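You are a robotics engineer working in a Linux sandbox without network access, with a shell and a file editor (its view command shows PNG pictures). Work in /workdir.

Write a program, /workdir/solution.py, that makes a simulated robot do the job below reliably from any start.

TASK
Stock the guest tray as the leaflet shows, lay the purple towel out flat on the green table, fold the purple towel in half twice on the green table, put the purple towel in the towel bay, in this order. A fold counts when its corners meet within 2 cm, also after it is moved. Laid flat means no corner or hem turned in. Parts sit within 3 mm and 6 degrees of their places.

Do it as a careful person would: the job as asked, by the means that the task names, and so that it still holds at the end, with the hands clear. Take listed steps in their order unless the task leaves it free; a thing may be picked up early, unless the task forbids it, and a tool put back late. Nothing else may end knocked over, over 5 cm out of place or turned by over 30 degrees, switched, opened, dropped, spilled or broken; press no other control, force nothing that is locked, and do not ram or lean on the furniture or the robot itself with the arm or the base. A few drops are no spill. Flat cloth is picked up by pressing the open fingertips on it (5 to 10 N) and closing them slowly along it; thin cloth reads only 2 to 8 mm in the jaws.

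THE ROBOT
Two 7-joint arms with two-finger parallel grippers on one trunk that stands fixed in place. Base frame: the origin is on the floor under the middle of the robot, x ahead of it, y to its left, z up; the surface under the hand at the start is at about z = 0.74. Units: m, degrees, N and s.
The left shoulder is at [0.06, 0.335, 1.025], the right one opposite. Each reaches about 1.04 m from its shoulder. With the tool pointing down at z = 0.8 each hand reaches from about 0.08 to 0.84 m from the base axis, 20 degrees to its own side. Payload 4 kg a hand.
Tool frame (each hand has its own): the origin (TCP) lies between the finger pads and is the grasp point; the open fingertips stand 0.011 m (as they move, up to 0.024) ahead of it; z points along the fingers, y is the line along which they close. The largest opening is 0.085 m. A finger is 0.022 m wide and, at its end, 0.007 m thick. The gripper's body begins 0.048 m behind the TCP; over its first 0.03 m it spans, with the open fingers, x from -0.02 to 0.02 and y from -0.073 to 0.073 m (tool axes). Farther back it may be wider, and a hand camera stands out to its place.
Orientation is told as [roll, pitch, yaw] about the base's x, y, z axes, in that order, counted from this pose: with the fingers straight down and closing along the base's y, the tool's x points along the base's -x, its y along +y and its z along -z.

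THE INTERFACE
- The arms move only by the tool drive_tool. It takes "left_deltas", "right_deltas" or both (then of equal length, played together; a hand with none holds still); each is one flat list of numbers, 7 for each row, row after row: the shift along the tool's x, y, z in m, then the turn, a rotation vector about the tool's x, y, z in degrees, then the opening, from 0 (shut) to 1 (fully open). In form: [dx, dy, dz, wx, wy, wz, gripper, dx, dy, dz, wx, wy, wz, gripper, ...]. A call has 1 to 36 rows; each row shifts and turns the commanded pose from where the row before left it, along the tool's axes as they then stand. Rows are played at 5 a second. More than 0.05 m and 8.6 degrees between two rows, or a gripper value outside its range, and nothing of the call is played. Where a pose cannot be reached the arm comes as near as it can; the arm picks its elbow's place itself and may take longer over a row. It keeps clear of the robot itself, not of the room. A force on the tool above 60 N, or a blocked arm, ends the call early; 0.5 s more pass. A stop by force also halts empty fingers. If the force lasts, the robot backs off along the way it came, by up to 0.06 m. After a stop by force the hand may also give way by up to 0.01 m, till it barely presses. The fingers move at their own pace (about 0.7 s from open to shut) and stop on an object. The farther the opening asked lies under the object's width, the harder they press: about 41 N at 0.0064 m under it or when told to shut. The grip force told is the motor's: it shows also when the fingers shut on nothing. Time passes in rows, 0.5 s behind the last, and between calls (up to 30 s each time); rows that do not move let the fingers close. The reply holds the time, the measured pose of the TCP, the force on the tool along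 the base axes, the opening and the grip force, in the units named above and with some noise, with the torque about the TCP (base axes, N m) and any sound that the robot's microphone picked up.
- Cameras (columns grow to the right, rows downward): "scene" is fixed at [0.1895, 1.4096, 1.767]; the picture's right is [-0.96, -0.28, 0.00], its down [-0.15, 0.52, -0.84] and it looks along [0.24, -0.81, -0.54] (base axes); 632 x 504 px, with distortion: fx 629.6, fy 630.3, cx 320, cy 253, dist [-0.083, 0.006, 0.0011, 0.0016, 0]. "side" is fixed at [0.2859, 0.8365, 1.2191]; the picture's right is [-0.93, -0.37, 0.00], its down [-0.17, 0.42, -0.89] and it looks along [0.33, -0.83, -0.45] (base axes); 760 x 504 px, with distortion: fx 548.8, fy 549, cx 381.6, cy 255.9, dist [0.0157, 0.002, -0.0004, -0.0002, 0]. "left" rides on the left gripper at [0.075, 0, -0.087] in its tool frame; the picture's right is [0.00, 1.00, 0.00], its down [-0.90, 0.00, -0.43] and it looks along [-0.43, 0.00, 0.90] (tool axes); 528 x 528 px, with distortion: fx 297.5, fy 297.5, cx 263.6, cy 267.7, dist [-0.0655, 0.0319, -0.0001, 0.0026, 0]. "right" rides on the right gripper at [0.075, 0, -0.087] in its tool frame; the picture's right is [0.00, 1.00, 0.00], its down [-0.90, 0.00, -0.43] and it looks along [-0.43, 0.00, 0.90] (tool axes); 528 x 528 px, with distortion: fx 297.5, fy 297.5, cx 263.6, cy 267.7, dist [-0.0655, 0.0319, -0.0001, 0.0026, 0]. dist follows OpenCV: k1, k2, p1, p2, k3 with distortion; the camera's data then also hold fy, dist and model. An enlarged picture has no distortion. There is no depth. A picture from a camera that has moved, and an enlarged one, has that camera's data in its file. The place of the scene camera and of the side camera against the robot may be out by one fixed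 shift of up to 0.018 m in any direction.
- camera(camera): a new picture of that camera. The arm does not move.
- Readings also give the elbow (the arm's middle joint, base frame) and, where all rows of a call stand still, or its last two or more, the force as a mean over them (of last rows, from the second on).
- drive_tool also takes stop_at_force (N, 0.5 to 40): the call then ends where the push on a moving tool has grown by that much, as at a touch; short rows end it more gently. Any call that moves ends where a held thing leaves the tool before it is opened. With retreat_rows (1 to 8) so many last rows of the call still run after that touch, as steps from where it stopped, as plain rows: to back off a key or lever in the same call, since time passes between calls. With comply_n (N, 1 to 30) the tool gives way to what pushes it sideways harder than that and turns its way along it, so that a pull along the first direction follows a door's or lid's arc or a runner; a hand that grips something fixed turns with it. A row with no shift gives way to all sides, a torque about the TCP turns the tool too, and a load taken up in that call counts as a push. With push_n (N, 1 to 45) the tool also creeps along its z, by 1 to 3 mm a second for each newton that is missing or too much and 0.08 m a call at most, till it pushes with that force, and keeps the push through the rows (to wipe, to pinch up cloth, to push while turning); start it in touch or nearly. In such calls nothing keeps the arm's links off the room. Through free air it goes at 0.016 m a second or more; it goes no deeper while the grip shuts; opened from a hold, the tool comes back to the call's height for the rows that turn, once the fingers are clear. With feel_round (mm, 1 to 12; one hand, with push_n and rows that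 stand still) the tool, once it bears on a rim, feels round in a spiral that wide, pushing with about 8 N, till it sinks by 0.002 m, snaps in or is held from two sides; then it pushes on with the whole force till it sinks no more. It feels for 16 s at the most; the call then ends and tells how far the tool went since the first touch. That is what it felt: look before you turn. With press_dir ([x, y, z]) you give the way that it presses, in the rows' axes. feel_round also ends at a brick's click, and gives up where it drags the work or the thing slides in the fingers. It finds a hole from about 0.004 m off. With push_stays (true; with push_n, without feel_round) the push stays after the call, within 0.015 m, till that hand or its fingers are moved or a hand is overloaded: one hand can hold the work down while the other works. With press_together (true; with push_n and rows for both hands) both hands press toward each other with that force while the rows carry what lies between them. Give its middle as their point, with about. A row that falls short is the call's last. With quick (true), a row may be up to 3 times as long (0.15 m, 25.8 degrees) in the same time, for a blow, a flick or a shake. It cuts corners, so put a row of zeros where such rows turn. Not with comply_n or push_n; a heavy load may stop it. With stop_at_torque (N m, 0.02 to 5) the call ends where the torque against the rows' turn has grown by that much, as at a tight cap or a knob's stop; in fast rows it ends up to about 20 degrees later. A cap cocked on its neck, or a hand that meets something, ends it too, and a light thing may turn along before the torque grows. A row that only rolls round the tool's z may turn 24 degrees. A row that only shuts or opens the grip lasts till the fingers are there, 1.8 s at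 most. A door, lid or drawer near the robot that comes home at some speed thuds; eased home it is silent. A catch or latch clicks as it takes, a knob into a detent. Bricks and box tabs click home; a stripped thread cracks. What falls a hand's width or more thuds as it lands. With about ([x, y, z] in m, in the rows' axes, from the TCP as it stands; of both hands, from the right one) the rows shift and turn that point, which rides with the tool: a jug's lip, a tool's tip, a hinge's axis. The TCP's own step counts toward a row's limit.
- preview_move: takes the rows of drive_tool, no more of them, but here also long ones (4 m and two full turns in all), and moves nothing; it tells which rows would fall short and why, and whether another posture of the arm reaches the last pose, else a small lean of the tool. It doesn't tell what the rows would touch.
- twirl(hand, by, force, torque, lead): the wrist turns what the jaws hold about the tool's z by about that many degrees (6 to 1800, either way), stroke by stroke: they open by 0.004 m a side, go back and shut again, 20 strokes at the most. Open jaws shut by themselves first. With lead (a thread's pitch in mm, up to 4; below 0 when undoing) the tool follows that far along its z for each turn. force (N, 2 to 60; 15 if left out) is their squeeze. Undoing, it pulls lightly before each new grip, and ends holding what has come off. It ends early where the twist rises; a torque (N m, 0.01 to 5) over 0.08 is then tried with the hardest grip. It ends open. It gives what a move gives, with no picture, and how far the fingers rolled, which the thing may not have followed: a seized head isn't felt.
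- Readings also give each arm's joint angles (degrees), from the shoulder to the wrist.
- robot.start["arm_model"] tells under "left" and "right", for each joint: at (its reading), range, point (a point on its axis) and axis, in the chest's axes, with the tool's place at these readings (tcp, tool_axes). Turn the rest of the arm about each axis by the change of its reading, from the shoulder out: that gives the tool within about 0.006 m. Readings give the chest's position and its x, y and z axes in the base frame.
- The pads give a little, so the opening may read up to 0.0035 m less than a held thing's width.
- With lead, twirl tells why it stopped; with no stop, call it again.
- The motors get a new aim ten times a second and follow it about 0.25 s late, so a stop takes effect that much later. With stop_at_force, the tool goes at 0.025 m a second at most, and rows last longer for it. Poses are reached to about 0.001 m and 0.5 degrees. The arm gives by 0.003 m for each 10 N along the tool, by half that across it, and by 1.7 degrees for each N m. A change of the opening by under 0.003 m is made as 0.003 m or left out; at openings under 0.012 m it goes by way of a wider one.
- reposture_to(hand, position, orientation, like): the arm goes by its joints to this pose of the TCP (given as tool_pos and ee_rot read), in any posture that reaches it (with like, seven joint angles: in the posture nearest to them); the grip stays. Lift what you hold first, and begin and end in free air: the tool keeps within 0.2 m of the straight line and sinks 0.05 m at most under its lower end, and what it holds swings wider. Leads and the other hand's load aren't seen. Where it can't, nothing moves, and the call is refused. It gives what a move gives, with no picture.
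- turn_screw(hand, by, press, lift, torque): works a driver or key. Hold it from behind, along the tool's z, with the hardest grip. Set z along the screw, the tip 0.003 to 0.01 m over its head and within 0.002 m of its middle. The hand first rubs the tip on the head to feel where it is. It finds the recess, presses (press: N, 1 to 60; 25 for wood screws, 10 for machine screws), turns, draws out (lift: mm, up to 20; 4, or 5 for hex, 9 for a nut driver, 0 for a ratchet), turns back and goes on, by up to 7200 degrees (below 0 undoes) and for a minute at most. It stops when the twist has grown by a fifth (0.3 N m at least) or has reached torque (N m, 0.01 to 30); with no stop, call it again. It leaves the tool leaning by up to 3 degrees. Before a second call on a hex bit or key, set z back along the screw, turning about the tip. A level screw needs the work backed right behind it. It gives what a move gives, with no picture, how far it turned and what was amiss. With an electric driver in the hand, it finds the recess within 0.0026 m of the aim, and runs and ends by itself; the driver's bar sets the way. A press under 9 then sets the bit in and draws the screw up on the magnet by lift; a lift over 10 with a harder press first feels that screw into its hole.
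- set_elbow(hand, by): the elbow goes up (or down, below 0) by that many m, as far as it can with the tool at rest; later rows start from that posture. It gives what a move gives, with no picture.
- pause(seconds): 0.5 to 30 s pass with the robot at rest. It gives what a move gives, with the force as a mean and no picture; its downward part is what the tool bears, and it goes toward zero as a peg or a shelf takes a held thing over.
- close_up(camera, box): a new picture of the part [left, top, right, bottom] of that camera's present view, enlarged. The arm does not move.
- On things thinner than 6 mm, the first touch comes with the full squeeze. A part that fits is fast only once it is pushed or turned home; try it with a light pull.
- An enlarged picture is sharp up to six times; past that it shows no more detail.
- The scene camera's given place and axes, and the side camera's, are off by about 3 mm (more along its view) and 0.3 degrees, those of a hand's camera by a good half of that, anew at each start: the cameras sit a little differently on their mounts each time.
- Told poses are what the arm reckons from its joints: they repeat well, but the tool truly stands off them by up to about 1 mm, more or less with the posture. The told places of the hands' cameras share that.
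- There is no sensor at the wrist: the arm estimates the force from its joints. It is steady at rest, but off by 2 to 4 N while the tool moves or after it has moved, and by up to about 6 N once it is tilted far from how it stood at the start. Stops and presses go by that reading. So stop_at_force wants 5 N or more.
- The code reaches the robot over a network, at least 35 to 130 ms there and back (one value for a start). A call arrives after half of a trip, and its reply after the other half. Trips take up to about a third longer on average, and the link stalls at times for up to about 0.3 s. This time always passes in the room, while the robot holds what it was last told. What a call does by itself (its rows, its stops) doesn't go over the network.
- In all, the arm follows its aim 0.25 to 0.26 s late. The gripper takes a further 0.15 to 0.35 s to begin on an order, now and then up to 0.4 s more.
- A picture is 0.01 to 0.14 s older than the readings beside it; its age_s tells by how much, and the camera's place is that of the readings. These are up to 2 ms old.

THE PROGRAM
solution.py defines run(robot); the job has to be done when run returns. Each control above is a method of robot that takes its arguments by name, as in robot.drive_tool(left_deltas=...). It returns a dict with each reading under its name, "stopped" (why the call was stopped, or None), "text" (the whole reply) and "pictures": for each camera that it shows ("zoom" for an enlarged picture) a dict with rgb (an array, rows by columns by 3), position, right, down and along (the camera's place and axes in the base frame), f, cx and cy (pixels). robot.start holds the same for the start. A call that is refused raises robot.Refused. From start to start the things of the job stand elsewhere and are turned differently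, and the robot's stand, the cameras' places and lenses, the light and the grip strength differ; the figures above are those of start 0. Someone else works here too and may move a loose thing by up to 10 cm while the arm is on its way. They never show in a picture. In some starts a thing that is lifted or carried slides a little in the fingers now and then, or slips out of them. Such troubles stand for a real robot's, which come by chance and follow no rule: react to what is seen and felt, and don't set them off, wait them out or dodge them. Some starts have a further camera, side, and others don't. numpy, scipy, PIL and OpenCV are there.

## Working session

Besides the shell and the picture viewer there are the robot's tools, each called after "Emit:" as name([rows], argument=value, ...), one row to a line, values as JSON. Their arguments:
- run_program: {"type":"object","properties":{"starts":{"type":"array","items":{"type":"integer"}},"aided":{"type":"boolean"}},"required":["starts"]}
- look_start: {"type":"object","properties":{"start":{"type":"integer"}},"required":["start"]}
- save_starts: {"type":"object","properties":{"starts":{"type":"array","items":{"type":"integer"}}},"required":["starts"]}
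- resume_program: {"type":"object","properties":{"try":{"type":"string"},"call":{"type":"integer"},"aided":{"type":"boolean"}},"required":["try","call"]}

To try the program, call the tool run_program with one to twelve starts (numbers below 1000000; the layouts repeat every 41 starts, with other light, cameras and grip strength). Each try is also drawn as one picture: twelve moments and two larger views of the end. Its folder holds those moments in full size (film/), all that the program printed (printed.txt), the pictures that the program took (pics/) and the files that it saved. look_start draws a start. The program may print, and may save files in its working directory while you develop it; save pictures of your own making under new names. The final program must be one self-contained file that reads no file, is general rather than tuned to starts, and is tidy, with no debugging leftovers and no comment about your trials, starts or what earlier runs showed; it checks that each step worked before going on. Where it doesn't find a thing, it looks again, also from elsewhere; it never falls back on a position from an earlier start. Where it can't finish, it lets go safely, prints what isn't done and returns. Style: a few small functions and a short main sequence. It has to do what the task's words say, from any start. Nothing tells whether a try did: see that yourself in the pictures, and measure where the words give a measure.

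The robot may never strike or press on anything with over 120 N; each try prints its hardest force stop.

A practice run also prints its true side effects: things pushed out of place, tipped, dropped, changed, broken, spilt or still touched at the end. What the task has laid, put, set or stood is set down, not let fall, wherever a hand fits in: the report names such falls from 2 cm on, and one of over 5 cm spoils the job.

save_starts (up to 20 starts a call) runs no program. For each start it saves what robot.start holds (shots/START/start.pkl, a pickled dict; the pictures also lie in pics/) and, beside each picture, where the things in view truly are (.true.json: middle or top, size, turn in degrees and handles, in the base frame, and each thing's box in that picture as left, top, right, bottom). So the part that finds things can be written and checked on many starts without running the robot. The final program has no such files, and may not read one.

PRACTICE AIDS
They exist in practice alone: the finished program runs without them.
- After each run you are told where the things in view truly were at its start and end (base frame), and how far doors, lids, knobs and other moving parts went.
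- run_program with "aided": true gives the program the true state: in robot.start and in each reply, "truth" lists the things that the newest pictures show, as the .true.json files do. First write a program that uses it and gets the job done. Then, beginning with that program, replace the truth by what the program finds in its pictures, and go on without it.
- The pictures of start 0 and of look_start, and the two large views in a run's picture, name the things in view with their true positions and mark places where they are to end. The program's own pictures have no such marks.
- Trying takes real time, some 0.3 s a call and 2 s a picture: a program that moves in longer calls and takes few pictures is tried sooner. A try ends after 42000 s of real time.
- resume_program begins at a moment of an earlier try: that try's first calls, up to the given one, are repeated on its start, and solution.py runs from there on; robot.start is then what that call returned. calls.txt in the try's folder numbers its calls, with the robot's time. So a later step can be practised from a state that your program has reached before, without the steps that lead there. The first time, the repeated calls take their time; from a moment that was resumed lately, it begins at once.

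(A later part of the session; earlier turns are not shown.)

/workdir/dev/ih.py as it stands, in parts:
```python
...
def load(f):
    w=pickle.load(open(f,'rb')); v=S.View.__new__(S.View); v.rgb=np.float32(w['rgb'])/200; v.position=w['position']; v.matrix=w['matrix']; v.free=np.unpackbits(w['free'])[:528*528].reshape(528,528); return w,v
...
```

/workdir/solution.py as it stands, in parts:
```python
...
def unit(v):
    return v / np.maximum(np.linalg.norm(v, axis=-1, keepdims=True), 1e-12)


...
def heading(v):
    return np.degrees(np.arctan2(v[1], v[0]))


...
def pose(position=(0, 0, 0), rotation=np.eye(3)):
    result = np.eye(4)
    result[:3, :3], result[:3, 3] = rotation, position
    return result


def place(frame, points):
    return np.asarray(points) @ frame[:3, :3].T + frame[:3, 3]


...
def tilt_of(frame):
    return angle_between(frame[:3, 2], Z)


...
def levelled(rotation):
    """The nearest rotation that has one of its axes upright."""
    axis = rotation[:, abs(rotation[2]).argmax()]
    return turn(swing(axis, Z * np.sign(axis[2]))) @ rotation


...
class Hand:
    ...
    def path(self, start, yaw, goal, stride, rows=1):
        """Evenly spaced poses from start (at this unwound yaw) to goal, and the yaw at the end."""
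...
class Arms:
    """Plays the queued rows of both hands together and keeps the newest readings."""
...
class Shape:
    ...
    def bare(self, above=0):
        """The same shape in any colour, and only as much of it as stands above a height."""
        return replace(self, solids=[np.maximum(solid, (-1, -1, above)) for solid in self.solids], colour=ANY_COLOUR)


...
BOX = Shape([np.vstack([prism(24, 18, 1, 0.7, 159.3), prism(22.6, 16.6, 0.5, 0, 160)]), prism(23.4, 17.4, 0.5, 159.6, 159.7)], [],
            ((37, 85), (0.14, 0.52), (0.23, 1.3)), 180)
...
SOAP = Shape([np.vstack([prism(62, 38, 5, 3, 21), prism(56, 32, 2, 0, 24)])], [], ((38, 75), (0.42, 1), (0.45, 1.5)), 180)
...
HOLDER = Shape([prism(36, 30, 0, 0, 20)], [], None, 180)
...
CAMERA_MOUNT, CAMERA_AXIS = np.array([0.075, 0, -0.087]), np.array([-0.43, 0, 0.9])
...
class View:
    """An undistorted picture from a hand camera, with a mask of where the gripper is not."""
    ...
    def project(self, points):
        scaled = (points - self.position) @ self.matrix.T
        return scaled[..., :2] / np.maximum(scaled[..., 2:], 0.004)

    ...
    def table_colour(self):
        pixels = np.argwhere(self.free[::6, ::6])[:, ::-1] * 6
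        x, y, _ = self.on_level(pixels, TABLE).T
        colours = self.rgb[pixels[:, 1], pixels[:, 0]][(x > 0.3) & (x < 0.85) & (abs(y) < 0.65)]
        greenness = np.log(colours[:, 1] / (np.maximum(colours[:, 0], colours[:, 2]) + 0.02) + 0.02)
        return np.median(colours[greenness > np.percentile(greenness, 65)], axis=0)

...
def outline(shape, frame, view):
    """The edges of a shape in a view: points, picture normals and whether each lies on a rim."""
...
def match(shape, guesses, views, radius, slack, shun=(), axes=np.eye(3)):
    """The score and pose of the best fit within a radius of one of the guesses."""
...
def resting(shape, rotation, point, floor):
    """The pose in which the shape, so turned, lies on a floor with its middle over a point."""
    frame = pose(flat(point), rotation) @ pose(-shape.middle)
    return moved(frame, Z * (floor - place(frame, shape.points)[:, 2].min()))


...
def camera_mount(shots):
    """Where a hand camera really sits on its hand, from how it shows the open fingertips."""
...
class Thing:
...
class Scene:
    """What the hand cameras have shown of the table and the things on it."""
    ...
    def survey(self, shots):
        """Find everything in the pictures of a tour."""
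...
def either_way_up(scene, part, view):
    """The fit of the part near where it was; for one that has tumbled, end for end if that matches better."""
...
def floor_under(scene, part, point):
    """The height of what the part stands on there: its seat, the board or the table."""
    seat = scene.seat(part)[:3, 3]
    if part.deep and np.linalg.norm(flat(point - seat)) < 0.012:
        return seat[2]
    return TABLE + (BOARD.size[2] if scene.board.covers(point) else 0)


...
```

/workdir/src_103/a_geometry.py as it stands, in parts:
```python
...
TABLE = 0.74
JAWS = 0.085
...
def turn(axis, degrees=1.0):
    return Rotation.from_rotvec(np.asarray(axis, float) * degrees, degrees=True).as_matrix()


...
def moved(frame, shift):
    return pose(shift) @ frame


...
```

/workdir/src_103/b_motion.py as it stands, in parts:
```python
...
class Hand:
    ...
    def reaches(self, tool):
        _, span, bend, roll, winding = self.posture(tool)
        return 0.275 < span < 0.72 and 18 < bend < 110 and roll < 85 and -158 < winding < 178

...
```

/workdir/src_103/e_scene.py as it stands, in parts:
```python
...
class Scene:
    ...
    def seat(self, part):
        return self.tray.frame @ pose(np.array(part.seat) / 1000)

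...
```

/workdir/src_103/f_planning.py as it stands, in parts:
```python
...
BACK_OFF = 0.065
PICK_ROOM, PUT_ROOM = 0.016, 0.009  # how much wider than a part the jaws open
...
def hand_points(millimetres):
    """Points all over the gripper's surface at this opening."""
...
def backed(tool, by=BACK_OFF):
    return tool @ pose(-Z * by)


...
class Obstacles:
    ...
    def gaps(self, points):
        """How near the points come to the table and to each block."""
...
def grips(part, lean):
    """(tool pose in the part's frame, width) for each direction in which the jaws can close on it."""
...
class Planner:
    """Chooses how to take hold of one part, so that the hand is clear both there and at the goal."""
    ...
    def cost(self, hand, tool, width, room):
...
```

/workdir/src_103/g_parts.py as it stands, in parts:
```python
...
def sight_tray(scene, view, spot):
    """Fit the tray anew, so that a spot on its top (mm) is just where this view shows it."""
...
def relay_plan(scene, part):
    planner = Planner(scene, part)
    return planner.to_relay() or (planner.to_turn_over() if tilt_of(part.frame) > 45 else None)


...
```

```bash
cd /workdir; ls dev | tr '\n' ' '; cat > dev/offl.py <<'EOF'
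import sys, json, pickle, glob, numpy as np, cv2
sys.path.insert(0,'/workdir')
import solution as S
from solution import *
_d=pickle.load(open('/workdir/runs/100_start1095/s014.pkl','rb'))
class R: start=_d['latest']
def rel_axes(run,hand):
    j=json.load(open(f'{run}/pics/000_{hand}.json'))
    return j
CAM=None
def shot(run,n,hand,width=0.085):
    j=json.load(open(f'{run}/pics/{n:03d}_{hand}.json'))
    j['rgb']=cv2.imread(f'{run}/pics/{n:03d}_{hand}.png')[...,::-1].copy()
    A=np.array([j['right'],j['down'],j['along']]).T
    a=unit(np.array([-0.4284,0,0.9036])); B=np.array([[0,1,0],np.cross(a,[0,1,0]),a]).T
    Rt=Rotation.from_matrix(A@B.T).as_matrix()
    tool=pose(np.array(j['position'])-Rt@CAMERA_MOUNT,Rt)
    return j,tool,width
def tour(scene,run,ns):
    L=[n for n in ns if glob.glob(f'{run}/pics/{n:03d}_left.json')]; Rr=[n for n in ns if glob.glob(f'{run}/pics/{n:03d}_right.json')]
    return {scene.arms.left:[shot(run,n,'left') for n in L],scene.arms.right:[shot(run,n,'right') for n in Rr]}
def start(run,ns=(6,7,11,12,15,16)):
    scene=Scene(Arms(R)); shots=tour(scene,run,ns)
    for hand,taken in shots.items():
        scene.mounts[hand]=camera_mount(taken)
        table=np.median([View(*s,scene.mounts[hand]).table_colour() for s in taken],axis=0)
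        scene.balances[hand]=np.array([0.6,0.75,0.66])/table
    scene.survey(shots)
    scene.holders=[Thing('holder',HOLDER,p.frame) for p in scene.parts if p.shape is BOX and not p.lost]
    return scene
def view(scene,run,n,hand,width=0.085):
    h=getattr(scene.arms,hand); return View(*shot(run,n,hand,width),scene.mounts[h],scene.balances[h])
def sh(f,shape=None):
    p=place(f,shape.middle) if shape else f[:3,3]
    return f'{np.round(p*1000,1)} yaw {heading(f[:3,0]):.1f} tilt {tilt_of(f):.1f} toward {heading(f[:3,2]):.0f}'
def draw(v,items,box=None,scale=3):
    im=np.uint8(np.clip(v.rgb/ v.rgb.max()*255,0,255))[...,::-1].copy()
    im=cv2.resize(im,None,fx=scale,fy=scale,interpolation=cv2.INTER_CUBIC)
    for (shape,f),c in zip(items,[(0,0,255),(255,0,0),(0,255,0),(255,255,0)]):
        pts=outline(shape,f,v)[0]
        for p in (v.project(pts)+0.5)*scale-0.5: cv2.circle(im,tuple(np.int32(np.round(p))),1,c,-1)
    if box: im=im[box[1]*scale:box[3]*scale,box[0]*scale:box[2]*scale]
    return im
EOF
cat > dev/r110.py <<'EOF'
from offl import *
run='/workdir/runs/103_start1338'
j=json.load(open(run+'/pics/000_right.json')); print(j)
scene=start(run)
for t in [scene.tray,scene.board,*scene.parts]: print(t.name,sh(t.frame,t.shape))
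soap=scene.parts[5]
v=view(scene,run,193,'right',0.078)
score,frame=either_way_up(scene,soap,v); print('free',score,sh(frame,SOAP))
middle=place(frame,SOAP.middle); floor=floor_under(scene,soap,middle); print(floor)
ls,level=match(SOAP.bare(),[resting(SOAP,levelled(frame[:3,:3]),middle,floor)],[v],0.008,(5,5,.1,.1,.1,10)); print('level',ls,sh(level,SOAP))
print('tool 193',sh(shot(run,193,'right')[1]),'200',sh(shot(run,200,'right')[1]),'202',sh(shot(run,202,'right')[1]),'209',sh(shot(run,209,'right')[1]))
cv2.imwrite('/workdir/view/a.png',draw(v,[(SOAP,frame),(SOAP,level)],(180,190,340,320),7))
import dill
EOF
cd dev; time python3 r110.py; cat ../shots/26/pics/000_scene.true.json 2>/dev/null | head -c 1500; ls ../shots | head -60 | tr '\n' ' '
```

```text
b1.py ba.py bg.py ck.py col.py common.py cv.py cv1.py cv2_.py dc.py e099.py e1.py e10.py e11.py e12.py e13.py e14.py e15.py e16.py e2.py e20.py e21.py e3.py e4.py e5.py e53.py e53b.py e54.py e55.py e56.py e57.py e6.py e60.py e61.py e69.py e7.py e8.py e9.py e92.py e96.py e98.py exp_base.py ext.py f1.py f2.py f3.py f4.py fb.py fl.py g2.py h_towel_old.py ih.py ks.py kv.py labels.pkl last.py lc.pkl lc.py lc2.py lc3.py lc4.py lf.py lf2.py lf3.py lf4.py lf5.py lib.py ll.sh lw.py m102.py mkexp.py mkres.py mkvar.py mv.py nl.py nl2.py nl3.py nl4.py oh.py outl.pkl ov.py ps.py pw.py r100.py r103.py r104.py r105.py r57.py r65.py r68.py rims.pkl rp.py rs.py s1.py sg.py sh.sh sk.py sp.py st.py st2.py st3.py st4.py sub.py t1.py t10.py t11.py t12.py t13.py t14.py t15.py t16.py t17.py t18.py t19.py t2.py t20.py t21.py t22.py t23.py t24.py t25.py t26.py t27.py t28.py t29.py t3.py t30.py t31.py t32.py t33.py t34.py t35.py t36.py t37.py t38.py t39.py t4.py t40.py t41.py t42.py t43.py t44.py t45.py t46.py t47.py t48.py t49.py t5.py t50.py t51.py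 t52.py t53.py t54.py t55.py t56.py t6.py t60.py t61.py t62.py t63.py t64.py t7.py t70.py t71.py t72.py t73.py t74.py t75.py t8.py t80.py t81.py t82.py t83.py t84.py t9.py tg.py tl.sh ts.py tx.py tz.py un.py var.py x_box.py xl.sh y_exp_023.py y_exp_033.py y_rel.py y_trial_old.py zc.py zr.py {'position': [0.3898, -0.2786, 1.182], 'right': [-0.0007, 1.0, 0.0016], 'down': [0.9029, -0.0, 0.4298], 'along': [0.4298, 0.0018, -0.9029], 'f': 297.5, 'cx': 263.6, 'cy': 267.7, 'fy': 297.5, 'dist': [-0.0655, 0.0319, -0.0001, 0.0026, 0], 'model': 'radial', 'age_s': 0.03}
tray [ 499.3 -531.9  753.9] yaw -31.8 tilt 0.1 toward -49
board [414.  253.8 743. ] yaw 89.6 tilt 0.1 toward -58
cup [450.  307.7 784.5] yaw 0.6 tilt 0.5 toward -143
lid [359.8 307.7 764.6] yaw -1.9 tilt 6.4 toward -75
toothbrush box [534.3 267.4 826. ] yaw 89.5 tilt 0.5 toward 1
toothbrush box [534.6 327.8 826.1] yaw 91.0 tilt 0.8 toward -45
soap dish [266.8 296.4 756.4] yaw 30.2 tilt 11.3 toward -73
soap [298.6 146.2 761.7] yaw 37.4 tilt 7.4 toward -67
shampoo [529.2 192.3 789.3] yaw -0.9 tilt 1.2 toward 106
body wash [459.9 193.2 788.8] yaw 2.0 tilt 1.3 toward -117
free 0.9747167822407891 [299.6 147.9 758.4] yaw 36.1 tilt 12.3 toward -85
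0.74
level 0.9277081486314025 [297.9 150.3 752. ] yaw 38.0 tilt 0.0 toward 123
tool 193 [296.8 148.1 845.3] yaw -52.5 tilt 179.8 toward 167 200 [ 486.5 -445.9  831.3] yaw -121.4 tilt 179.8 toward 92 202 [ 486.4 -446.7  822.2] yaw -121.9 tilt 179.8 toward 87 209 [ 486.7 -448.   869.9] yaw -122.0 tilt 179.4 toward 121
{"time_s": 0.0, "things": [{"name": "guest tray", "centre": [0.502, -0.534, 0.753], "size": [0.21, 0.35, 0.026], "yaw": -32.0, "tilt": 0, "foot_top_z": [0.74, 0.766], "box": [85, 260, 280, 367]}, {"name": "green rinsing cup", "centre": [0.453, 0.31, 0.784], "size": [0.056, 0.056, 0.075], "yaw": -90.0, "tilt": 0, "foot_top_z": [0.747, 0.822], "box": [499, 187, 525, 224]}, {"name": "green cup lid", "centre": [0.363, 0.311, 0.761], "size": [0.057, 0.057, 0.028], "yaw": -90.0, "tilt": 0, "foot_top_z": [0.747, 0.775], "box": [480, 189, 502, 204]}, {"name": "shampoo bottle", "centre": [0.532, 0.194, 0.79], "size": [0.029, 0.029, 0.086], "yaw": -90.0, "tilt": 0, "foot_top_z": [0.747, 0.833], "box": [484, 215, 503, 249]}, {"name": "body wash bottle", "centre": [0.462, 0.195, 0.79], "size": [0.029, 0.029, 0.086], "yaw": -90.0, "tilt": 0, "foot_top_z": [0.747, 0.833], "box": [468, 198, 486, 232]}, {"name": "white soap dish", "centre": [0.27, 0.297, 0.756], "size": [0.074, 0.05, 0.018], "yaw": 31.0, "tilt": 0, "foot_top_z": [0.747, 0.765], "box": [454, 170, 484, 190]}, {"name": "yellow soap bar", "centre": [0.301, 0.146, 0.758], "size": [0.062, 0.038, 0.024], "yaw": -143.0, "tilt": 10, "foot_top_z": [0.74, 0.775], "box": [415, 186, 440, 203]}, {"name": "toothbrush box", "centre": [0.538, 0.329, 0.827], "size": [0.024, 0.018, 0.16], "yaw": -90.0, "tilt": 0, "foot_top_z": [0.747, 0.907], "box": [532, 179, 562, 233]}, {"name": "toothbrush box", "centre": [0.538, 0.269, 0.827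], "size": [0.00 1 10 11 12 13 14 15 16 17 18 19 2 20 21 22 23 24 25 26 27 28 29 3 30 31 32 33 34 35 36 37 38 39 4 40 41 42 43 44 45 46 47 48 49 5 50 51 6 7 8 9 Traceback (most recent call last):
  File "/workdir/dev/r110.py", line 13, in <module>
    import dill
ModuleNotFoundError: No module named 'dill'

real	0m15.418s
user	0m14.965s
sys	0m0.480s
```

View /workdir/view/a.png

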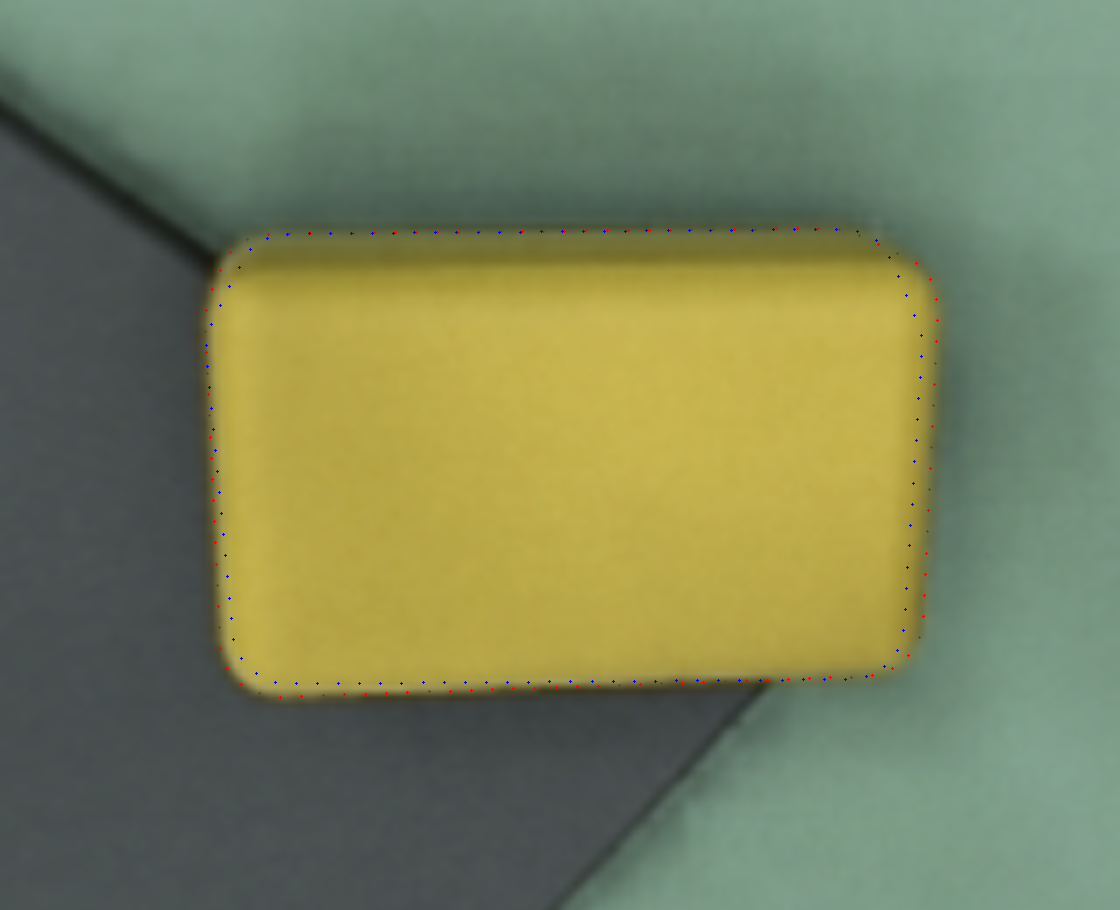

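```bash
cd /workdir/dev; cat > r111.py <<'EOF'
from offl import *
run='/workdir/runs/103_start1338'
scene=start(run); soap=scene.parts[5]; right=scene.arms.right
v=view(scene,run,193,'right',0.078)
for floor in (TABLE,TABLE+.007):
    ls,level=match(SOAP.bare(),[resting(SOAP,turn(Z,37),np.array([.2996,.148,0]),floor)],[v],0.008,(5,5,.1,.1,.1,10)); print('level',floor,ls,sh(level,SOAP))
for p in scene.parts[:5]: p.frame,p.seated=scene.seat(p),True
vs=[view(scene,run,n,'right',0.071) for n in (209,211)]
sight_tray(scene,vs[0],soap.seat[:2]); print('tray',sh(scene.tray.frame))
for p in scene.parts[:5]: p.frame,p.seated=scene.seat(p),True
home=scene.seat(soap); shape=SOAP.bare()
print('home',sh(home,SOAP))
s,f=match(shape,[home],vs,0.003,(2,2,.5,.5,.5,3)); print(s,sh(f,SOAP))
s,f=match(shape,[moved(home,Z*soap.depth*k) for k in (0,.5,1)],vs,0.005,(3,3,2,4,4,3)); print(s,sh(f,SOAP))
soap.frame=f
def opts(tag):
    pl=Planner(scene,soap); print(tag,sh(soap.frame,SOAP),'tray',sh(scene.tray.frame))
    for lean in (0,-15,15,-23,23):
        row=[]
        for g,w in grips(soap,lean):
            t=soap.frame@g
            opened=hand_points(round(1000*min(w+PICK_ROOM,JAWS)))
            pts=[place(backed(t,b),opened) for b in (0,.03,BACK_OFF)]
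            row.append('%5.1f(g%.1f r%d)'%(pl.cost(right,t,w,PICK_ROOM),1000*pl.obstacles.gaps(np.vstack(pts+[place(t,hand_points(round(1000*w)))])).min(),right.reaches(t)))
        print('  lean',lean,*row)
    p=relay_plan(scene,soap); print('  relay',p and (p.hand.name,round(p.cost,2),sh(soap.frame@p.grip)))
opts('check')
scene.survey(tour(scene,run,(218,219,222,223,226,227))); opts('tour1')
v=view(scene,run,231,'right',0.078)
score,frame=either_way_up(scene,soap,v); print('free',score,sh(frame,SOAP))
ls,level=match(shape,[resting(SOAP,levelled(frame[:3,:3]),place(frame,SOAP.middle),floor_under(scene,soap,place(frame,SOAP.middle)))],[v],0.008,(5,5,.1,.1,.1,10)); print('level',ls,sh(level,SOAP))
soap.frame=level if ls>score-.06 else frame; opts('close')
scene.survey(tour(scene,run,(237,238,241,242,245,246))); opts('tour2')
soap.lost=True
scene.survey(tour(scene,run,(252,253,256,257,260,261))); opts('tour3')
EOF
time python3 r111.py
```

```text
level 0.74 0.919575690901096 [298.2 150.5 752. ] yaw 38.0 tilt 0.0 toward -139
level 0.747 0.9388636943513285 [299.  148.2 759. ] yaw 37.5 tilt 0.0 toward 19
tray [ 500.1 -532.4  740. ] yaw -31.7 tilt 0.0 toward 0
home [ 485.5 -445.8  776. ] yaw -31.7 tilt 0.0 toward 0
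0.7775097739441137 [ 490.3 -447.   776.1] yaw -32.0 tilt 0.1 toward 141
0.914174342394099 [ 485.5 -448.5  783.2] yaw -29.9 tilt 4.6 toward 159
check [ 485.5 -448.5  783.2] yaw -29.9 tilt 4.6 toward 159 tray [ 500.1 -532.4  740. ] yaw -31.7 tilt 0.0 toward 0
  lean 0   inf(g0.0 r1)   0.9(g5.1 r1)   inf(g0.0 r1)   0.9(g5.1 r1)
  lean -15   inf(g0.0 r0)   1.0(g4.2 r1)   inf(g0.0 r1)   1.0(g4.4 r1)
  lean 15   inf(g0.0 r1)   1.0(g4.4 r1)   inf(g0.0 r0)   1.0(g4.2 r1)
  lean -23   inf(g0.0 r0)   1.3(g3.1 r1)   inf(g0.0 r1)   5.7(g1.4 r1)
  lean 23   inf(g0.0 r1)   5.7(g1.4 r1)   inf(g0.0 r0)   1.3(g3.1 r1)
  relay ('right', np.float64(1.2), '[ 483.9 -447.9  804.2] yaw 60.2 tilt 175.4 toward -21')
tour1 [ 484.4 -448.7  782.9] yaw -31.6 tilt 12.9 toward 148 tray [ 499.1 -532.   740.8] yaw -31.7 tilt 0.1 toward -33
  lean 0   inf(g0.0 r0)   inf(g0.0 r0)   inf(g0.0 r0)   inf(g0.0 r0)
  lean -15   inf(g0.0 r0)   inf(g0.0 r0)   inf(g0.0 r1)   inf(g0.0 r1)
  lean 15   inf(g0.0 r1)   inf(g0.0 r1)   inf(g0.0 r0)   inf(g0.0 r0)
  lean -23   inf(g0.0 r0)   inf(g0.0 r1)   inf(g0.0 r1)   inf(g0.0 r1)
  lean 23   inf(g0.0 r1)   inf(g0.0 r0)   inf(g0.0 r0)   inf(g0.0 r1)
  relay None
free 0.6609513757306222 [ 484.6 -450.1  782.5] yaw -31.2 tilt 13.4 toward 146
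level 0.4216432569841795 [ 476. -462.  777.] yaw -31.1 tilt 0.0 toward -53
close [ 484.6 -450.1  782.5] yaw -31.2 tilt 13.4 toward 146 tray [ 499.1 -532.   740.8] yaw -31.7 tilt 0.1 toward -33
  lean 0   inf(g0.0 r0)   inf(g0.0 r0)   inf(g0.0 r0)   inf(g0.0 r0)
  lean -15   inf(g0.0 r0)   inf(g0.0 r0)   inf(g0.0 r1)   inf(g0.0 r1)
  lean 15   inf(g0.0 r1)   inf(g0.0 r1)   inf(g0.0 r0)   inf(g0.0 r0)
  lean -23   inf(g0.0 r0)   inf(g0.0 r1)   inf(g0.0 r1)   inf(g0.0 r1)
  lean 23   inf(g0.0 r1)   inf(g0.0 r0)   inf(g0.0 r0)   inf(g0.0 r1)
  relay None
tour2 [ 484.7 -448.7  781.9] yaw -32.5 tilt 12.6 toward 145 tray [ 499.3 -531.9  741. ] yaw -31.7 tilt 0.2 toward -31
  lean 0   inf(g0.0 r1)   inf(g0.0 r0)   inf(g0.0 r1)   inf(g0.0 r0)
  lean -15   inf(g0.0 r0)   inf(g0.0 r0)   inf(g0.0 r1)   inf(g0.0 r1)
  lean 15   inf(g0.0 r1)   inf(g0.0 r1)   inf(g0.0 r0)   inf(g0.0 r0)
  lean -23   inf(g0.0 r0)   inf(g0.0 r1)   inf(g0.0 r1)   inf(g0.0 r1)
  lean 23   inf(g0.0 r1)   inf(g0.0 r0)   inf(g0.0 r0)   inf(g0.0 r1)
  relay None
tour3 [ 483.9 -449.4  781.9] yaw 148.5 tilt 14.3 toward 128 tray [ 498.7 -532.1  740.8] yaw -31.7 tilt 0.2 toward -18
  lean 0   inf(g0.0 r1)   inf(g0.0 r1)   inf(g0.0 r1)   inf(g0.0 r1)
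  lean -15   inf(g0.0 r1)   inf(g0.0 r1)   inf(g0.0 r0)   inf(g0.0 r0)
  lean 15   inf(g0.0 r0)   inf(g0.0 r0)   inf(g0.0 r1)   inf(g0.0 r0)
  lean -23   inf(g0.0 r1)   inf(g0.0 r1)   inf(g0.0 r0)   inf(g0.0 r1)
  lean 23   inf(g0.0 r0)   inf(g0.0 r1)   inf(g0.0 r1)   inf(g0.0 r0)
  relay None
real	0m23.110s
user	0m22.189s
sys	0m0.787s
```

```bash
cd /workdir; cat src/y_dev.py src/y_trial.py src/y_var.py dev/mkvar.py dev/mkres.py; cat src/a_geometry.py | sed -n 1,108p
```

```text
import time, pickle, traceback  #dev
DEV = {'n': 0, 't0': time.time(), 'scene': None, 'last': {}}  #dev
def show(T):  #dev
    return '%s yaw %.1f tilt %.1f' % (np.round(T[:3, 3] * 1000, 1), heading(T[:3, 0]), angle_between(T[:3, 2], Z))  #dev
def note(*a):  #dev
    s = DEV['scene']  #dev
    if s: print('[%d %.0f %.0f]' % (DEV['n'], s.arms.latest['clock'], time.time() - DEV['t0']), *a, file=open('log.txt', 'a'), flush=True)  #dev
def watch(scene):  #dev
    DEV['rng'] = np.random.default_rng(int(abs(sum(scene.arms.latest['left_tool_pos'])) * 1e4)); DEV['scene'] = scene; call = scene.arms.call  #dev
    choose(scene)  #dev
    def spy(control, **k):  #dev
        DEV['n'] += 1; r = call(control, **k)  #dev
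        if control == 'camera': DEV['shot'] = r['pictures'][k['camera']]  #dev
        for t in r.get('truth') or []:  #dev
            if 'centre' in t:  #dev
                old = DEV['last'].setdefault(t['name'], []); held = [h.load.name for h in scene.arms.hands if h.load]  #dev
                if old and min(distance(o, t['centre']) for o in old) > 0.01 and not held and DEV['n'] > 3 and 'towel' not in t['name']: note('TRUTH moved', t['name'], t['centre'], t.get('yaw'), t.get('tilt'))  #dev
                old.append(t['centre'])  #dev
                if 'lid' in t['name'] and t.get('tilt', 0) > 100: DEV['flipped'] = True  #dev
        DEV['truth'] = r.get('truth') or DEV.get('truth'); DEV['all'] = (DEV.get('all', []) + [(DEV['n'], r.get('truth'))] * (control == 'camera'))[-6:]  #dev
        return r  #dev
    scene.arms.call = spy  #dev
def truly(scene, part, frame):  #dev
    m = place(frame, part.shape.middle); ts = [t for t in DEV.get('truth') or [] if 'centre' in t and 'size' in t and abs(t['size'][0] - part.shape.size[0]) < 0.0016 and abs(t['size'][2] - part.shape.size[2]) < 0.002]  #dev
    if not ts: return ''  #dev
    t = min(ts, key=lambda t: distance(m, t['centre'])); return 'TRUE err %s yaw %s tilt %s z %s' % (np.round((m - t['centre']) * 1000, 1), t['yaw'], t['tilt'], t['centre'][2])  #dev
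def keep(view, name, items):  #dev
    s = DEV['scene']  #dev
    pickle.dump(dict(truth=DEV.get('truth'), widths={h.name: h.reading('width') for h in s.arms.hands}, rgb=np.uint8(np.clip(view.rgb * 200, 0, 255)), position=view.position, matrix=view.matrix, free=np.packbits(view.free), items=[([k for k, v in globals().items() if v is a][0], b) for a, b in items], held={h.name: h.held for h in s.arms.hands}, tools={h.name: h.measured() for h in s.arms.hands}), open('v%03d_%s.pkl' % (DEV['n'], name.replace(' ', '')), 'wb'))  #dev
def rel(F, E, axes):  #dev
    return '%s r%s' % (np.round((F[:3, 3] - E[:3, 3]) @ axes * 1000, 1), np.round(rotvec(F[:3, :3] @ E[:3, :3].T) @ axes, 1))  #dev
def dump(scene):  #dev
    pickle.dump(dict(all=DEV.get('all'), latest={k: v for k, v in scene.arms.latest.items() if k != 'pictures'}, things=[(t.name, t.frame, t.lost, getattr(t, 'seated', None)) for t in [scene.tray, scene.board, scene.leaflet, *scene.parts]], holders=[t.frame for t in scene.holders], maps=[np.packbits(m > 0) for m in (scene.table, scene.bare, scene.towel)], mounts={h.name: m for h, m in scene.mounts.items()}, balances={h.name: m for h, m in scene.balances.items()}), open('s%03d.pkl' % DEV['n'], 'wb'))  #dev
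def tnote(tag, what=None, views=None):  #dev
    s = DEV['scene']  #dev
    if not s: return  #dev
    if DEV['film'] and not views and (DEV['film'] is True or tag in DEV['film']):  #dev
        p = s.arms.robot.start['pictures']; cam = 'side' if 'side' in p else 'scene'; p = p[cam]  #dev
        low = min(s.arms.hands, key=lambda h: h.aim[2, 3]).aim[:3, 3]; c = np.array([p['right'], p['down'], p['along']]) @ (low - (0, 0, 0.04) - p['position'])  #dev
        u, v, h = p['f'] * c[0] / c[2] + p['cx'], p['f'] * c[1] / c[2] + p['cy'], p['f'] * 0.15 / c[2]; H, W = p['rgb'].shape[:2]  #dev
        with suppress(Trouble): cv2.imwrite('t%03d_%s.jpg' % (DEV['n'], tag.replace(' ', '')), cv2.resize(s.arms.call('close_up', camera=cam, box=[int(max(0, u - 1.3 * h)), int(max(0, v - h)), int(min(W, u + 1.3 * h)), int(min(H, v + h))])['pictures']['zoom']['rgb'][..., 2::-1], (416, 320), interpolation=cv2.INTER_AREA))  #dev
    if not views and tag in DEV.get('own', ()):  #dev
        h = min(s.arms.hands, key=lambda h: h.aim[2, 3]); cv2.imwrite('t%03d_%s.jpg' % (DEV['n'], tag.replace(' ', '')), s.arms.call('camera', camera=h.name)['pictures'][h.name]['rgb'][:440, :, 2::-1])  #dev
    t = [t for t in DEV.get('truth') or [] if t['name'] == 'purple towel' and 'own_corners' in t]  #dev
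    note('TOWEL', tag, *([np.int32(np.round(what.corners[:, :2] * 1000)).tolist(), np.int32(what.lengths * 1000), round(what.area, 4)] if views else [what or '']))  #dev
    if t: note('   true', np.int32(np.round(np.array(t[0]['own_corners']) * 1000)).tolist(), t[0]['lies_open'], t[0]['top_z'])  #dev
    if views: pickle.dump(dict(true=t and t[0]['own_corners'], towel=GRID[s.towel].mean(0), views=[(np.uint8(np.clip(v.rgb * 200, 0, 255)), v.position, v.matrix, np.packbits(v.free)) for v in views]), open('w%03d.pkl' % DEV['n'], 'wb'))  #dev
    if views:  #dev
        c = what.middle; g = c + np.arange(0.2, -0.2, -0.001)[:, None, None] * X + np.arange(0.2, -0.2, -0.001)[:, None] * Y + 0.01 * Z  #dev
        im = np.uint8(np.clip(overhead(views, [v.rgb * v.free[..., None] for v in views], g[..., None, :].repeat(1, 2)[:, :, 0]) if 0 else sum(sample(v.rgb * v.free[..., None], v.project(g)) for v in views) / np.maximum(sum(v.sees(g) * 1.0 for v in views), 1)[..., None], 0, 1) * 255).copy()  #dev
        px = lambda q: (int(200 - (q[1] - c[1]) * 1000), int(200 - (q[0] - c[0]) * 1000))  #dev
        for q in what.corners: cv2.circle(im, px(q), 3, (255, 255, 0), 1)  #dev
        for q in (t[0]['own_corners'] if t else []): cv2.circle(im, px(q), 2, (255, 0, 0), -1)  #dev
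        cv2.imwrite('t%03d_%s.jpg' % (DEV['n'], tag), im[..., ::-1])  #dev
def fault(part):  #dev
    if part.shape in (DISH, LID) and DEV['rng'].random() < DEV['faults'] and not DEV.get(part.name): DEV[part.name] = 1; note('INJECT fault', part.name); return True  #dev
def inject(arms, options):  #dev
    for hand in arms.hands:  #dev
        if DEV.get('fresh') and isinstance(hand.load, Part) and hand.rows:  #dev
            DEV['fresh'] = False; k = int(DEV['rng'].integers(5, 15)); n = DEV.setdefault('slips ' + hand.load.name, [0])  #dev
            if DEV.get('flip') and hand.load.shape is LID and n[0] < 4 and not DEV.get('flipped') and len(hand.rows) > k + 1 and DEV['rng'].random() < 0.7:  #dev
                n[0] += 1; k = int(DEV['rng'].integers(4, len(hand.rows) - 1)); g = hand.rows[k][6]; rows = hand.rows[:k] + [[0, 0, -0.02, 0, 0, 0, g]] * 2 + [[0, 0, 0, 0, 8.5, 0, g]] * 9 + [[0, 0, 0, 0, 0, 0, 0.9]] * 4 + [[0, 0, 0, 0, -8.5, 0, 0.9]] * 9; hand.opening = 0.9 * JAWS  #dev
                for i in range(0, len(rows), 36): arms.call('drive_tool', **{hand.name + '_deltas': [float(v) for r in rows[i:i + 36] for v in r]})  #dev
                hand.resume(); note('INJECT flip', hand.name, 'row', k, show(hand.aim @ hand.held)); raise Trouble('injected slip')  #dev
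            if DEV['rng'].random() < DEV['slips'] and len(hand.rows) > k + 1 and n[0] < 2:  #dev
                n[0] += 1; rows = hand.rows[:k] + [r[:6] + [min(1, r[6] + 0.15)] for r in hand.rows[k:k + 2]]; hand.opening = rows[-1][6] * JAWS  #dev
                arms.call('drive_tool', **{hand.name + '_deltas': [float(v) for r in rows for v in r]}); hand.resume()  #dev
                note('INJECT slip', hand.load.name, 'row', k, show(hand.aim @ hand.held)); raise Trouble('injected slip')  #dev
def mm(a): return np.int32(np.round(np.array(a) * 1000)).tolist()  #dev
def cnote(view, corner, axes, upper, lower):  #dev
    t = [t for t in DEV.get('truth') or [] if t['name'] == 'purple towel' and 'own_corners' in t]  #dev
    q = np.array(t[0]['own_corners']) if t else np.zeros((4, 3)); l = max(lower, key=lambda point: distance(point, upper))  #dev
    note('CORNERS', repr((mm((l - upper) @ axes.T), mm((upper - q[1]) @ axes.T), mm((q - corner) @ axes.T), mm(q[:, 2] - corner[2] + 0.014), round(corner[2], 3), round(angle_between(view.position - corner, Z)))))  #dev
    pickle.dump(dict(true=q, corner=corner, axes=axes, views=[(np.uint8(np.clip(view.rgb * 200, 0, 255)), view.position, view.matrix, np.packbits(view.free))]), open('c%03d.pkl' % DEV['n'], 'wb'))  #dev
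def true_corners():  #dev
    return mm([t for t in DEV.get('truth') or [] if t['name'] == 'purple towel' and 'own_corners' in t][0]['own_corners'])  #dev
def trial(scene):  #dev
    plan = VAR.pop('plan')  #dev
    for name in plan:  #dev
        V = dict(VAR, **VAR['kinds'][name])  #dev
        outline = look_at_towel(scene, 4); before = true_corners()  #dev
        if not outline.measures(SIDE / 2, SIDE / 2, 0.07): return  #dev
        right = unit(np.mean(outline.ends(RIGHT), axis=0) - np.mean(outline.ends(LEFT), axis=0))  #dev
        outward = unit(np.mean(outline.ends(NEAR), axis=0) - np.mean(outline.ends(FAR), axis=0))  #dev
        edge = outline.edge(outline.middle + V['offset'] * right, outward); obstacles = Obstacles(scene)  #dev
        pinch = max([Pinch(hand, edge, outward, sense, V['bite'], 4) for sense in (1, -1) for hand in [scene.arms.left]], key=lambda p: ease(obstacles, p, [p.start, p.closing(0)]))  #dev
        hand = pinch.hand; park(scene, hand.other)  #dev
        take(scene, [pinch]); pinched = true_corners(); width = hand.reading('width')  #dev
        if V.get('film'): DEV['film'] = True; tnote('p%s' % name); DEV['film'] = ()  #dev
        tips = pinch.edge - pinch.outward * pinch.flap  #dev
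        for tool in laying(pinch, outline, tips, outward, STRAIGHT)[0][::-1]: hand.go(tool, stride=0.018)  #dev
        hand.shift(0.04 * Z); hand.play()  #dev
        goal = tips - outward * 0.003  #dev
        way = laying(pinch, outline, goal, outward, V['ending'])[0]  #dev
        hand.go(way[0]).play()  #dev
        for i, tool in enumerate(way[1:]):  #dev
            hand.go(tool, stride=0.015)  #dev
            if V.get('film') and i in (0, 1, 3): hand.play(); DEV['film'] = True; tnote('s%d%s' % (i, name)); DEV['film'] = ()  #dev
        hand.play(); laid = true_corners()  #dev
        let_packet_go(scene, pinch, outward)  #dev
        note('REP', repr((name, np.round(right[:2], 3).tolist(), before, pinched, laid, true_corners(), round(width, 4))), '#', mm(goal), mm(tips))  #dev
    look_at_towel(scene, 4)  #dev
    if VAR.get('stop'): raise Trouble('trial over')  #dev
DEV.update({'only': ('towel',), 'film': (), 'slips': 0, 'flip': False, 'faults': 0, 'goon': False, 'attempts': 2})  #dev
VAR = {}  #dev
def choose(scene):  #dev
    per, keys = {}, {}  #dev
    here = [*scene.arms.latest['left_tool_pos'], *scene.arms.latest['right_tool_pos']]  #dev
    if per: s = min(keys, key=lambda s: distance(keys[s], here)); VAR.update(per[s]); note('VAR', per[s])  #dev
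# mkvar.py 'DEV args' 'base dict' start:'dict args' ...  -> src/y_var.py, then builds
import sys,pickle,os
def mk(dev,base,per):
    keys={s:[round(float(v),4) for v in (lambda d:[*d['left_tool_pos'],*d['right_tool_pos']])(pickle.load(open(f'/workdir/shots/{s}/start.pkl','rb')))] for s in per}
    open('/workdir/src/y_var.py','w').write(f'''DEV.update({dev!r})  #dev
VAR = {base!r}  #dev
def choose(scene):  #dev
    per, keys = {per!r}, {keys!r}  #dev
    here = [*scene.arms.latest['left_tool_pos'], *scene.arms.latest['right_tool_pos']]  #dev
    if per: s = min(keys, key=lambda s: distance(keys[s], here)); VAR.update(per[s]); note('VAR', per[s])  #dev
''')
    os.system('/workdir/build.sh')
TOWEL=dict(only=('towel',), film=(), slips=0, flip=False, faults=0, goon=False, attempts=2)
BASE=dict(inset=0.06,more=0.007,back=0.001,height=0.02,tilt=0,offset=0.01,bite=0.078,shut=0,open=0.06,lead=0.002,skews=(0.018,-0.003))
# solution.py for resume_program: restores a dumped scene and runs a body
import pickle,base64,glob,zlib
from mkvar import *
def res(run,body,var,dev={}):
    mk(dict(TOWEL,**dev),var,{})
    s=pickle.load(open(sorted(glob.glob(f'/workdir/runs/{run}/s0*.pkl'))[0],'rb')); s.pop('all'); s.pop('latest')
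    blob=base64.b64encode(zlib.compress(pickle.dumps(s))).decode()
    open('/workdir/solution.py','a').write('''
import base64,zlib
def run(robot):
    d=pickle.loads(zlib.decompress(base64.b64decode(%r)))
    arms=Arms.__new__(Arms); arms.robot=robot; arms.latest=robot.start if 'left_tool_pos' in robot.start else robot.pause(seconds=0.5)
    arms.left,arms.right=arms.hands=Hand(arms,'left',1),Hand(arms,'right',-1)
    scene=sc=Scene(arms); watch(sc)
    if DEV['film']:
        try: robot.start['pictures']=robot.camera(camera='side')['pictures']
        except robot.Refused: robot.start['pictures']=robot.camera(camera='scene')['pictures']
    for t,(n,F,lost,seated) in zip([sc.tray,sc.board,sc.leaflet,*sc.parts],d['things']):
        t.frame,t.lost=F,lost
        if seated is not None: t.seated=seated
    sc.holders=[Thing('holder',HOLDER,F) for F in d['holders']]
    N=GRID.shape[0]*GRID.shape[1]; sc.table,sc.bare,sc.towel=[np.unpackbits(m)[:N].reshape(GRID.shape[:2])>0 for m in d['maps']]
    sc.mounts={h:d['mounts'][h.name] for h in sc.arms.hands}; sc.balances={h:d['balances'][h.name] for h in sc.arms.hands}
    sc.towel=away_from(arms.right.aim[:3,3]/2+arms.left.aim[:3,3]/2)<0.08
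    %s
''' % (blob,body))
"""Stock the guest tray, then flatten, fold and stow the towel.

The left hand fetches each part to a free spot of the table, and the right hand seats it in the
tray. Everything is located by fitting shape models to the pictures of the hand cameras.
Units are metres, degrees and newtons; poses are 4 x 4 matrices in the base frame.
"""
import copy
import itertools
from contextlib import suppress
from dataclasses import dataclass, replace
from functools import cached_property, lru_cache
from operator import itemgetter

import cv2
import numpy as np
from scipy import ndimage
from scipy.spatial.transform import Rotation

X, Y, Z = np.eye(3)
TABLE = 0.74
JAWS = 0.085
DOWN = np.diag([-1.0, 1.0, -1.0])


class Trouble(Exception):
    """A step did not work out; the scene has to be looked at again."""


# ---------------------------------------------------------------- geometry

def unit(v):
    return v / np.maximum(np.linalg.norm(v, axis=-1, keepdims=True), 1e-12)


def flat(v):
    return np.asarray(v, float) * (1, 1, 0)


def distance(a, b):
    return float(np.linalg.norm(np.asarray(a) - b))


def heading(v):
    return np.degrees(np.arctan2(v[1], v[0]))


def nearest_turn(angle, to):
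    """The same direction as this angle, within half a turn of another."""
    return to + (angle - to + 180) % 360 - 180


def angle_between(a, b):
    return np.degrees(np.arccos(np.clip(unit(a) @ unit(b), -1, 1)))


def turn(axis, degrees=1.0):
    return Rotation.from_rotvec(np.asarray(axis, float) * degrees, degrees=True).as_matrix()


def rotvec(rotation):
    return Rotation.from_matrix(rotation).as_rotvec(degrees=True)


def pose(position=(0, 0, 0), rotation=np.eye(3)):
    result = np.eye(4)
    result[:3, :3], result[:3, 3] = rotation, position
    return result


def place(frame, points):
    return np.asarray(points) @ frame[:3, :3].T + frame[:3, 3]


def moved(frame, shift):
    return pose(shift) @ frame


def inverse(frame):
    return np.linalg.inv(frame)


def swing(start, end):
    """The shortest rotation, as a vector in degrees, that takes one direction to another."""
    return unit(np.cross(start, end)) * angle_between(start, end)


def tilt_of(frame):
    return angle_between(frame[:3, 2], Z)


def lies(frame):
    return abs(frame[2, 2]) < 0.5


def levelled(rotation):
    """The nearest rotation that has one of its axes upright."""
    axis = rotation[:, abs(rotation[2]).argmax()]
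    return turn(swing(axis, Z * np.sign(axis[2]))) @ rotation


def tool_pose(position, yaw, lean=(0, 0, 0)):
    return pose(position, turn(lean) @ turn(Z, yaw) @ DOWN)


def yaw_and_lean(tool):
    lean = swing(-Z, tool[:3, 2])
    return heading(turn(lean).T @ tool[:3, :3] @ -X), lean
```

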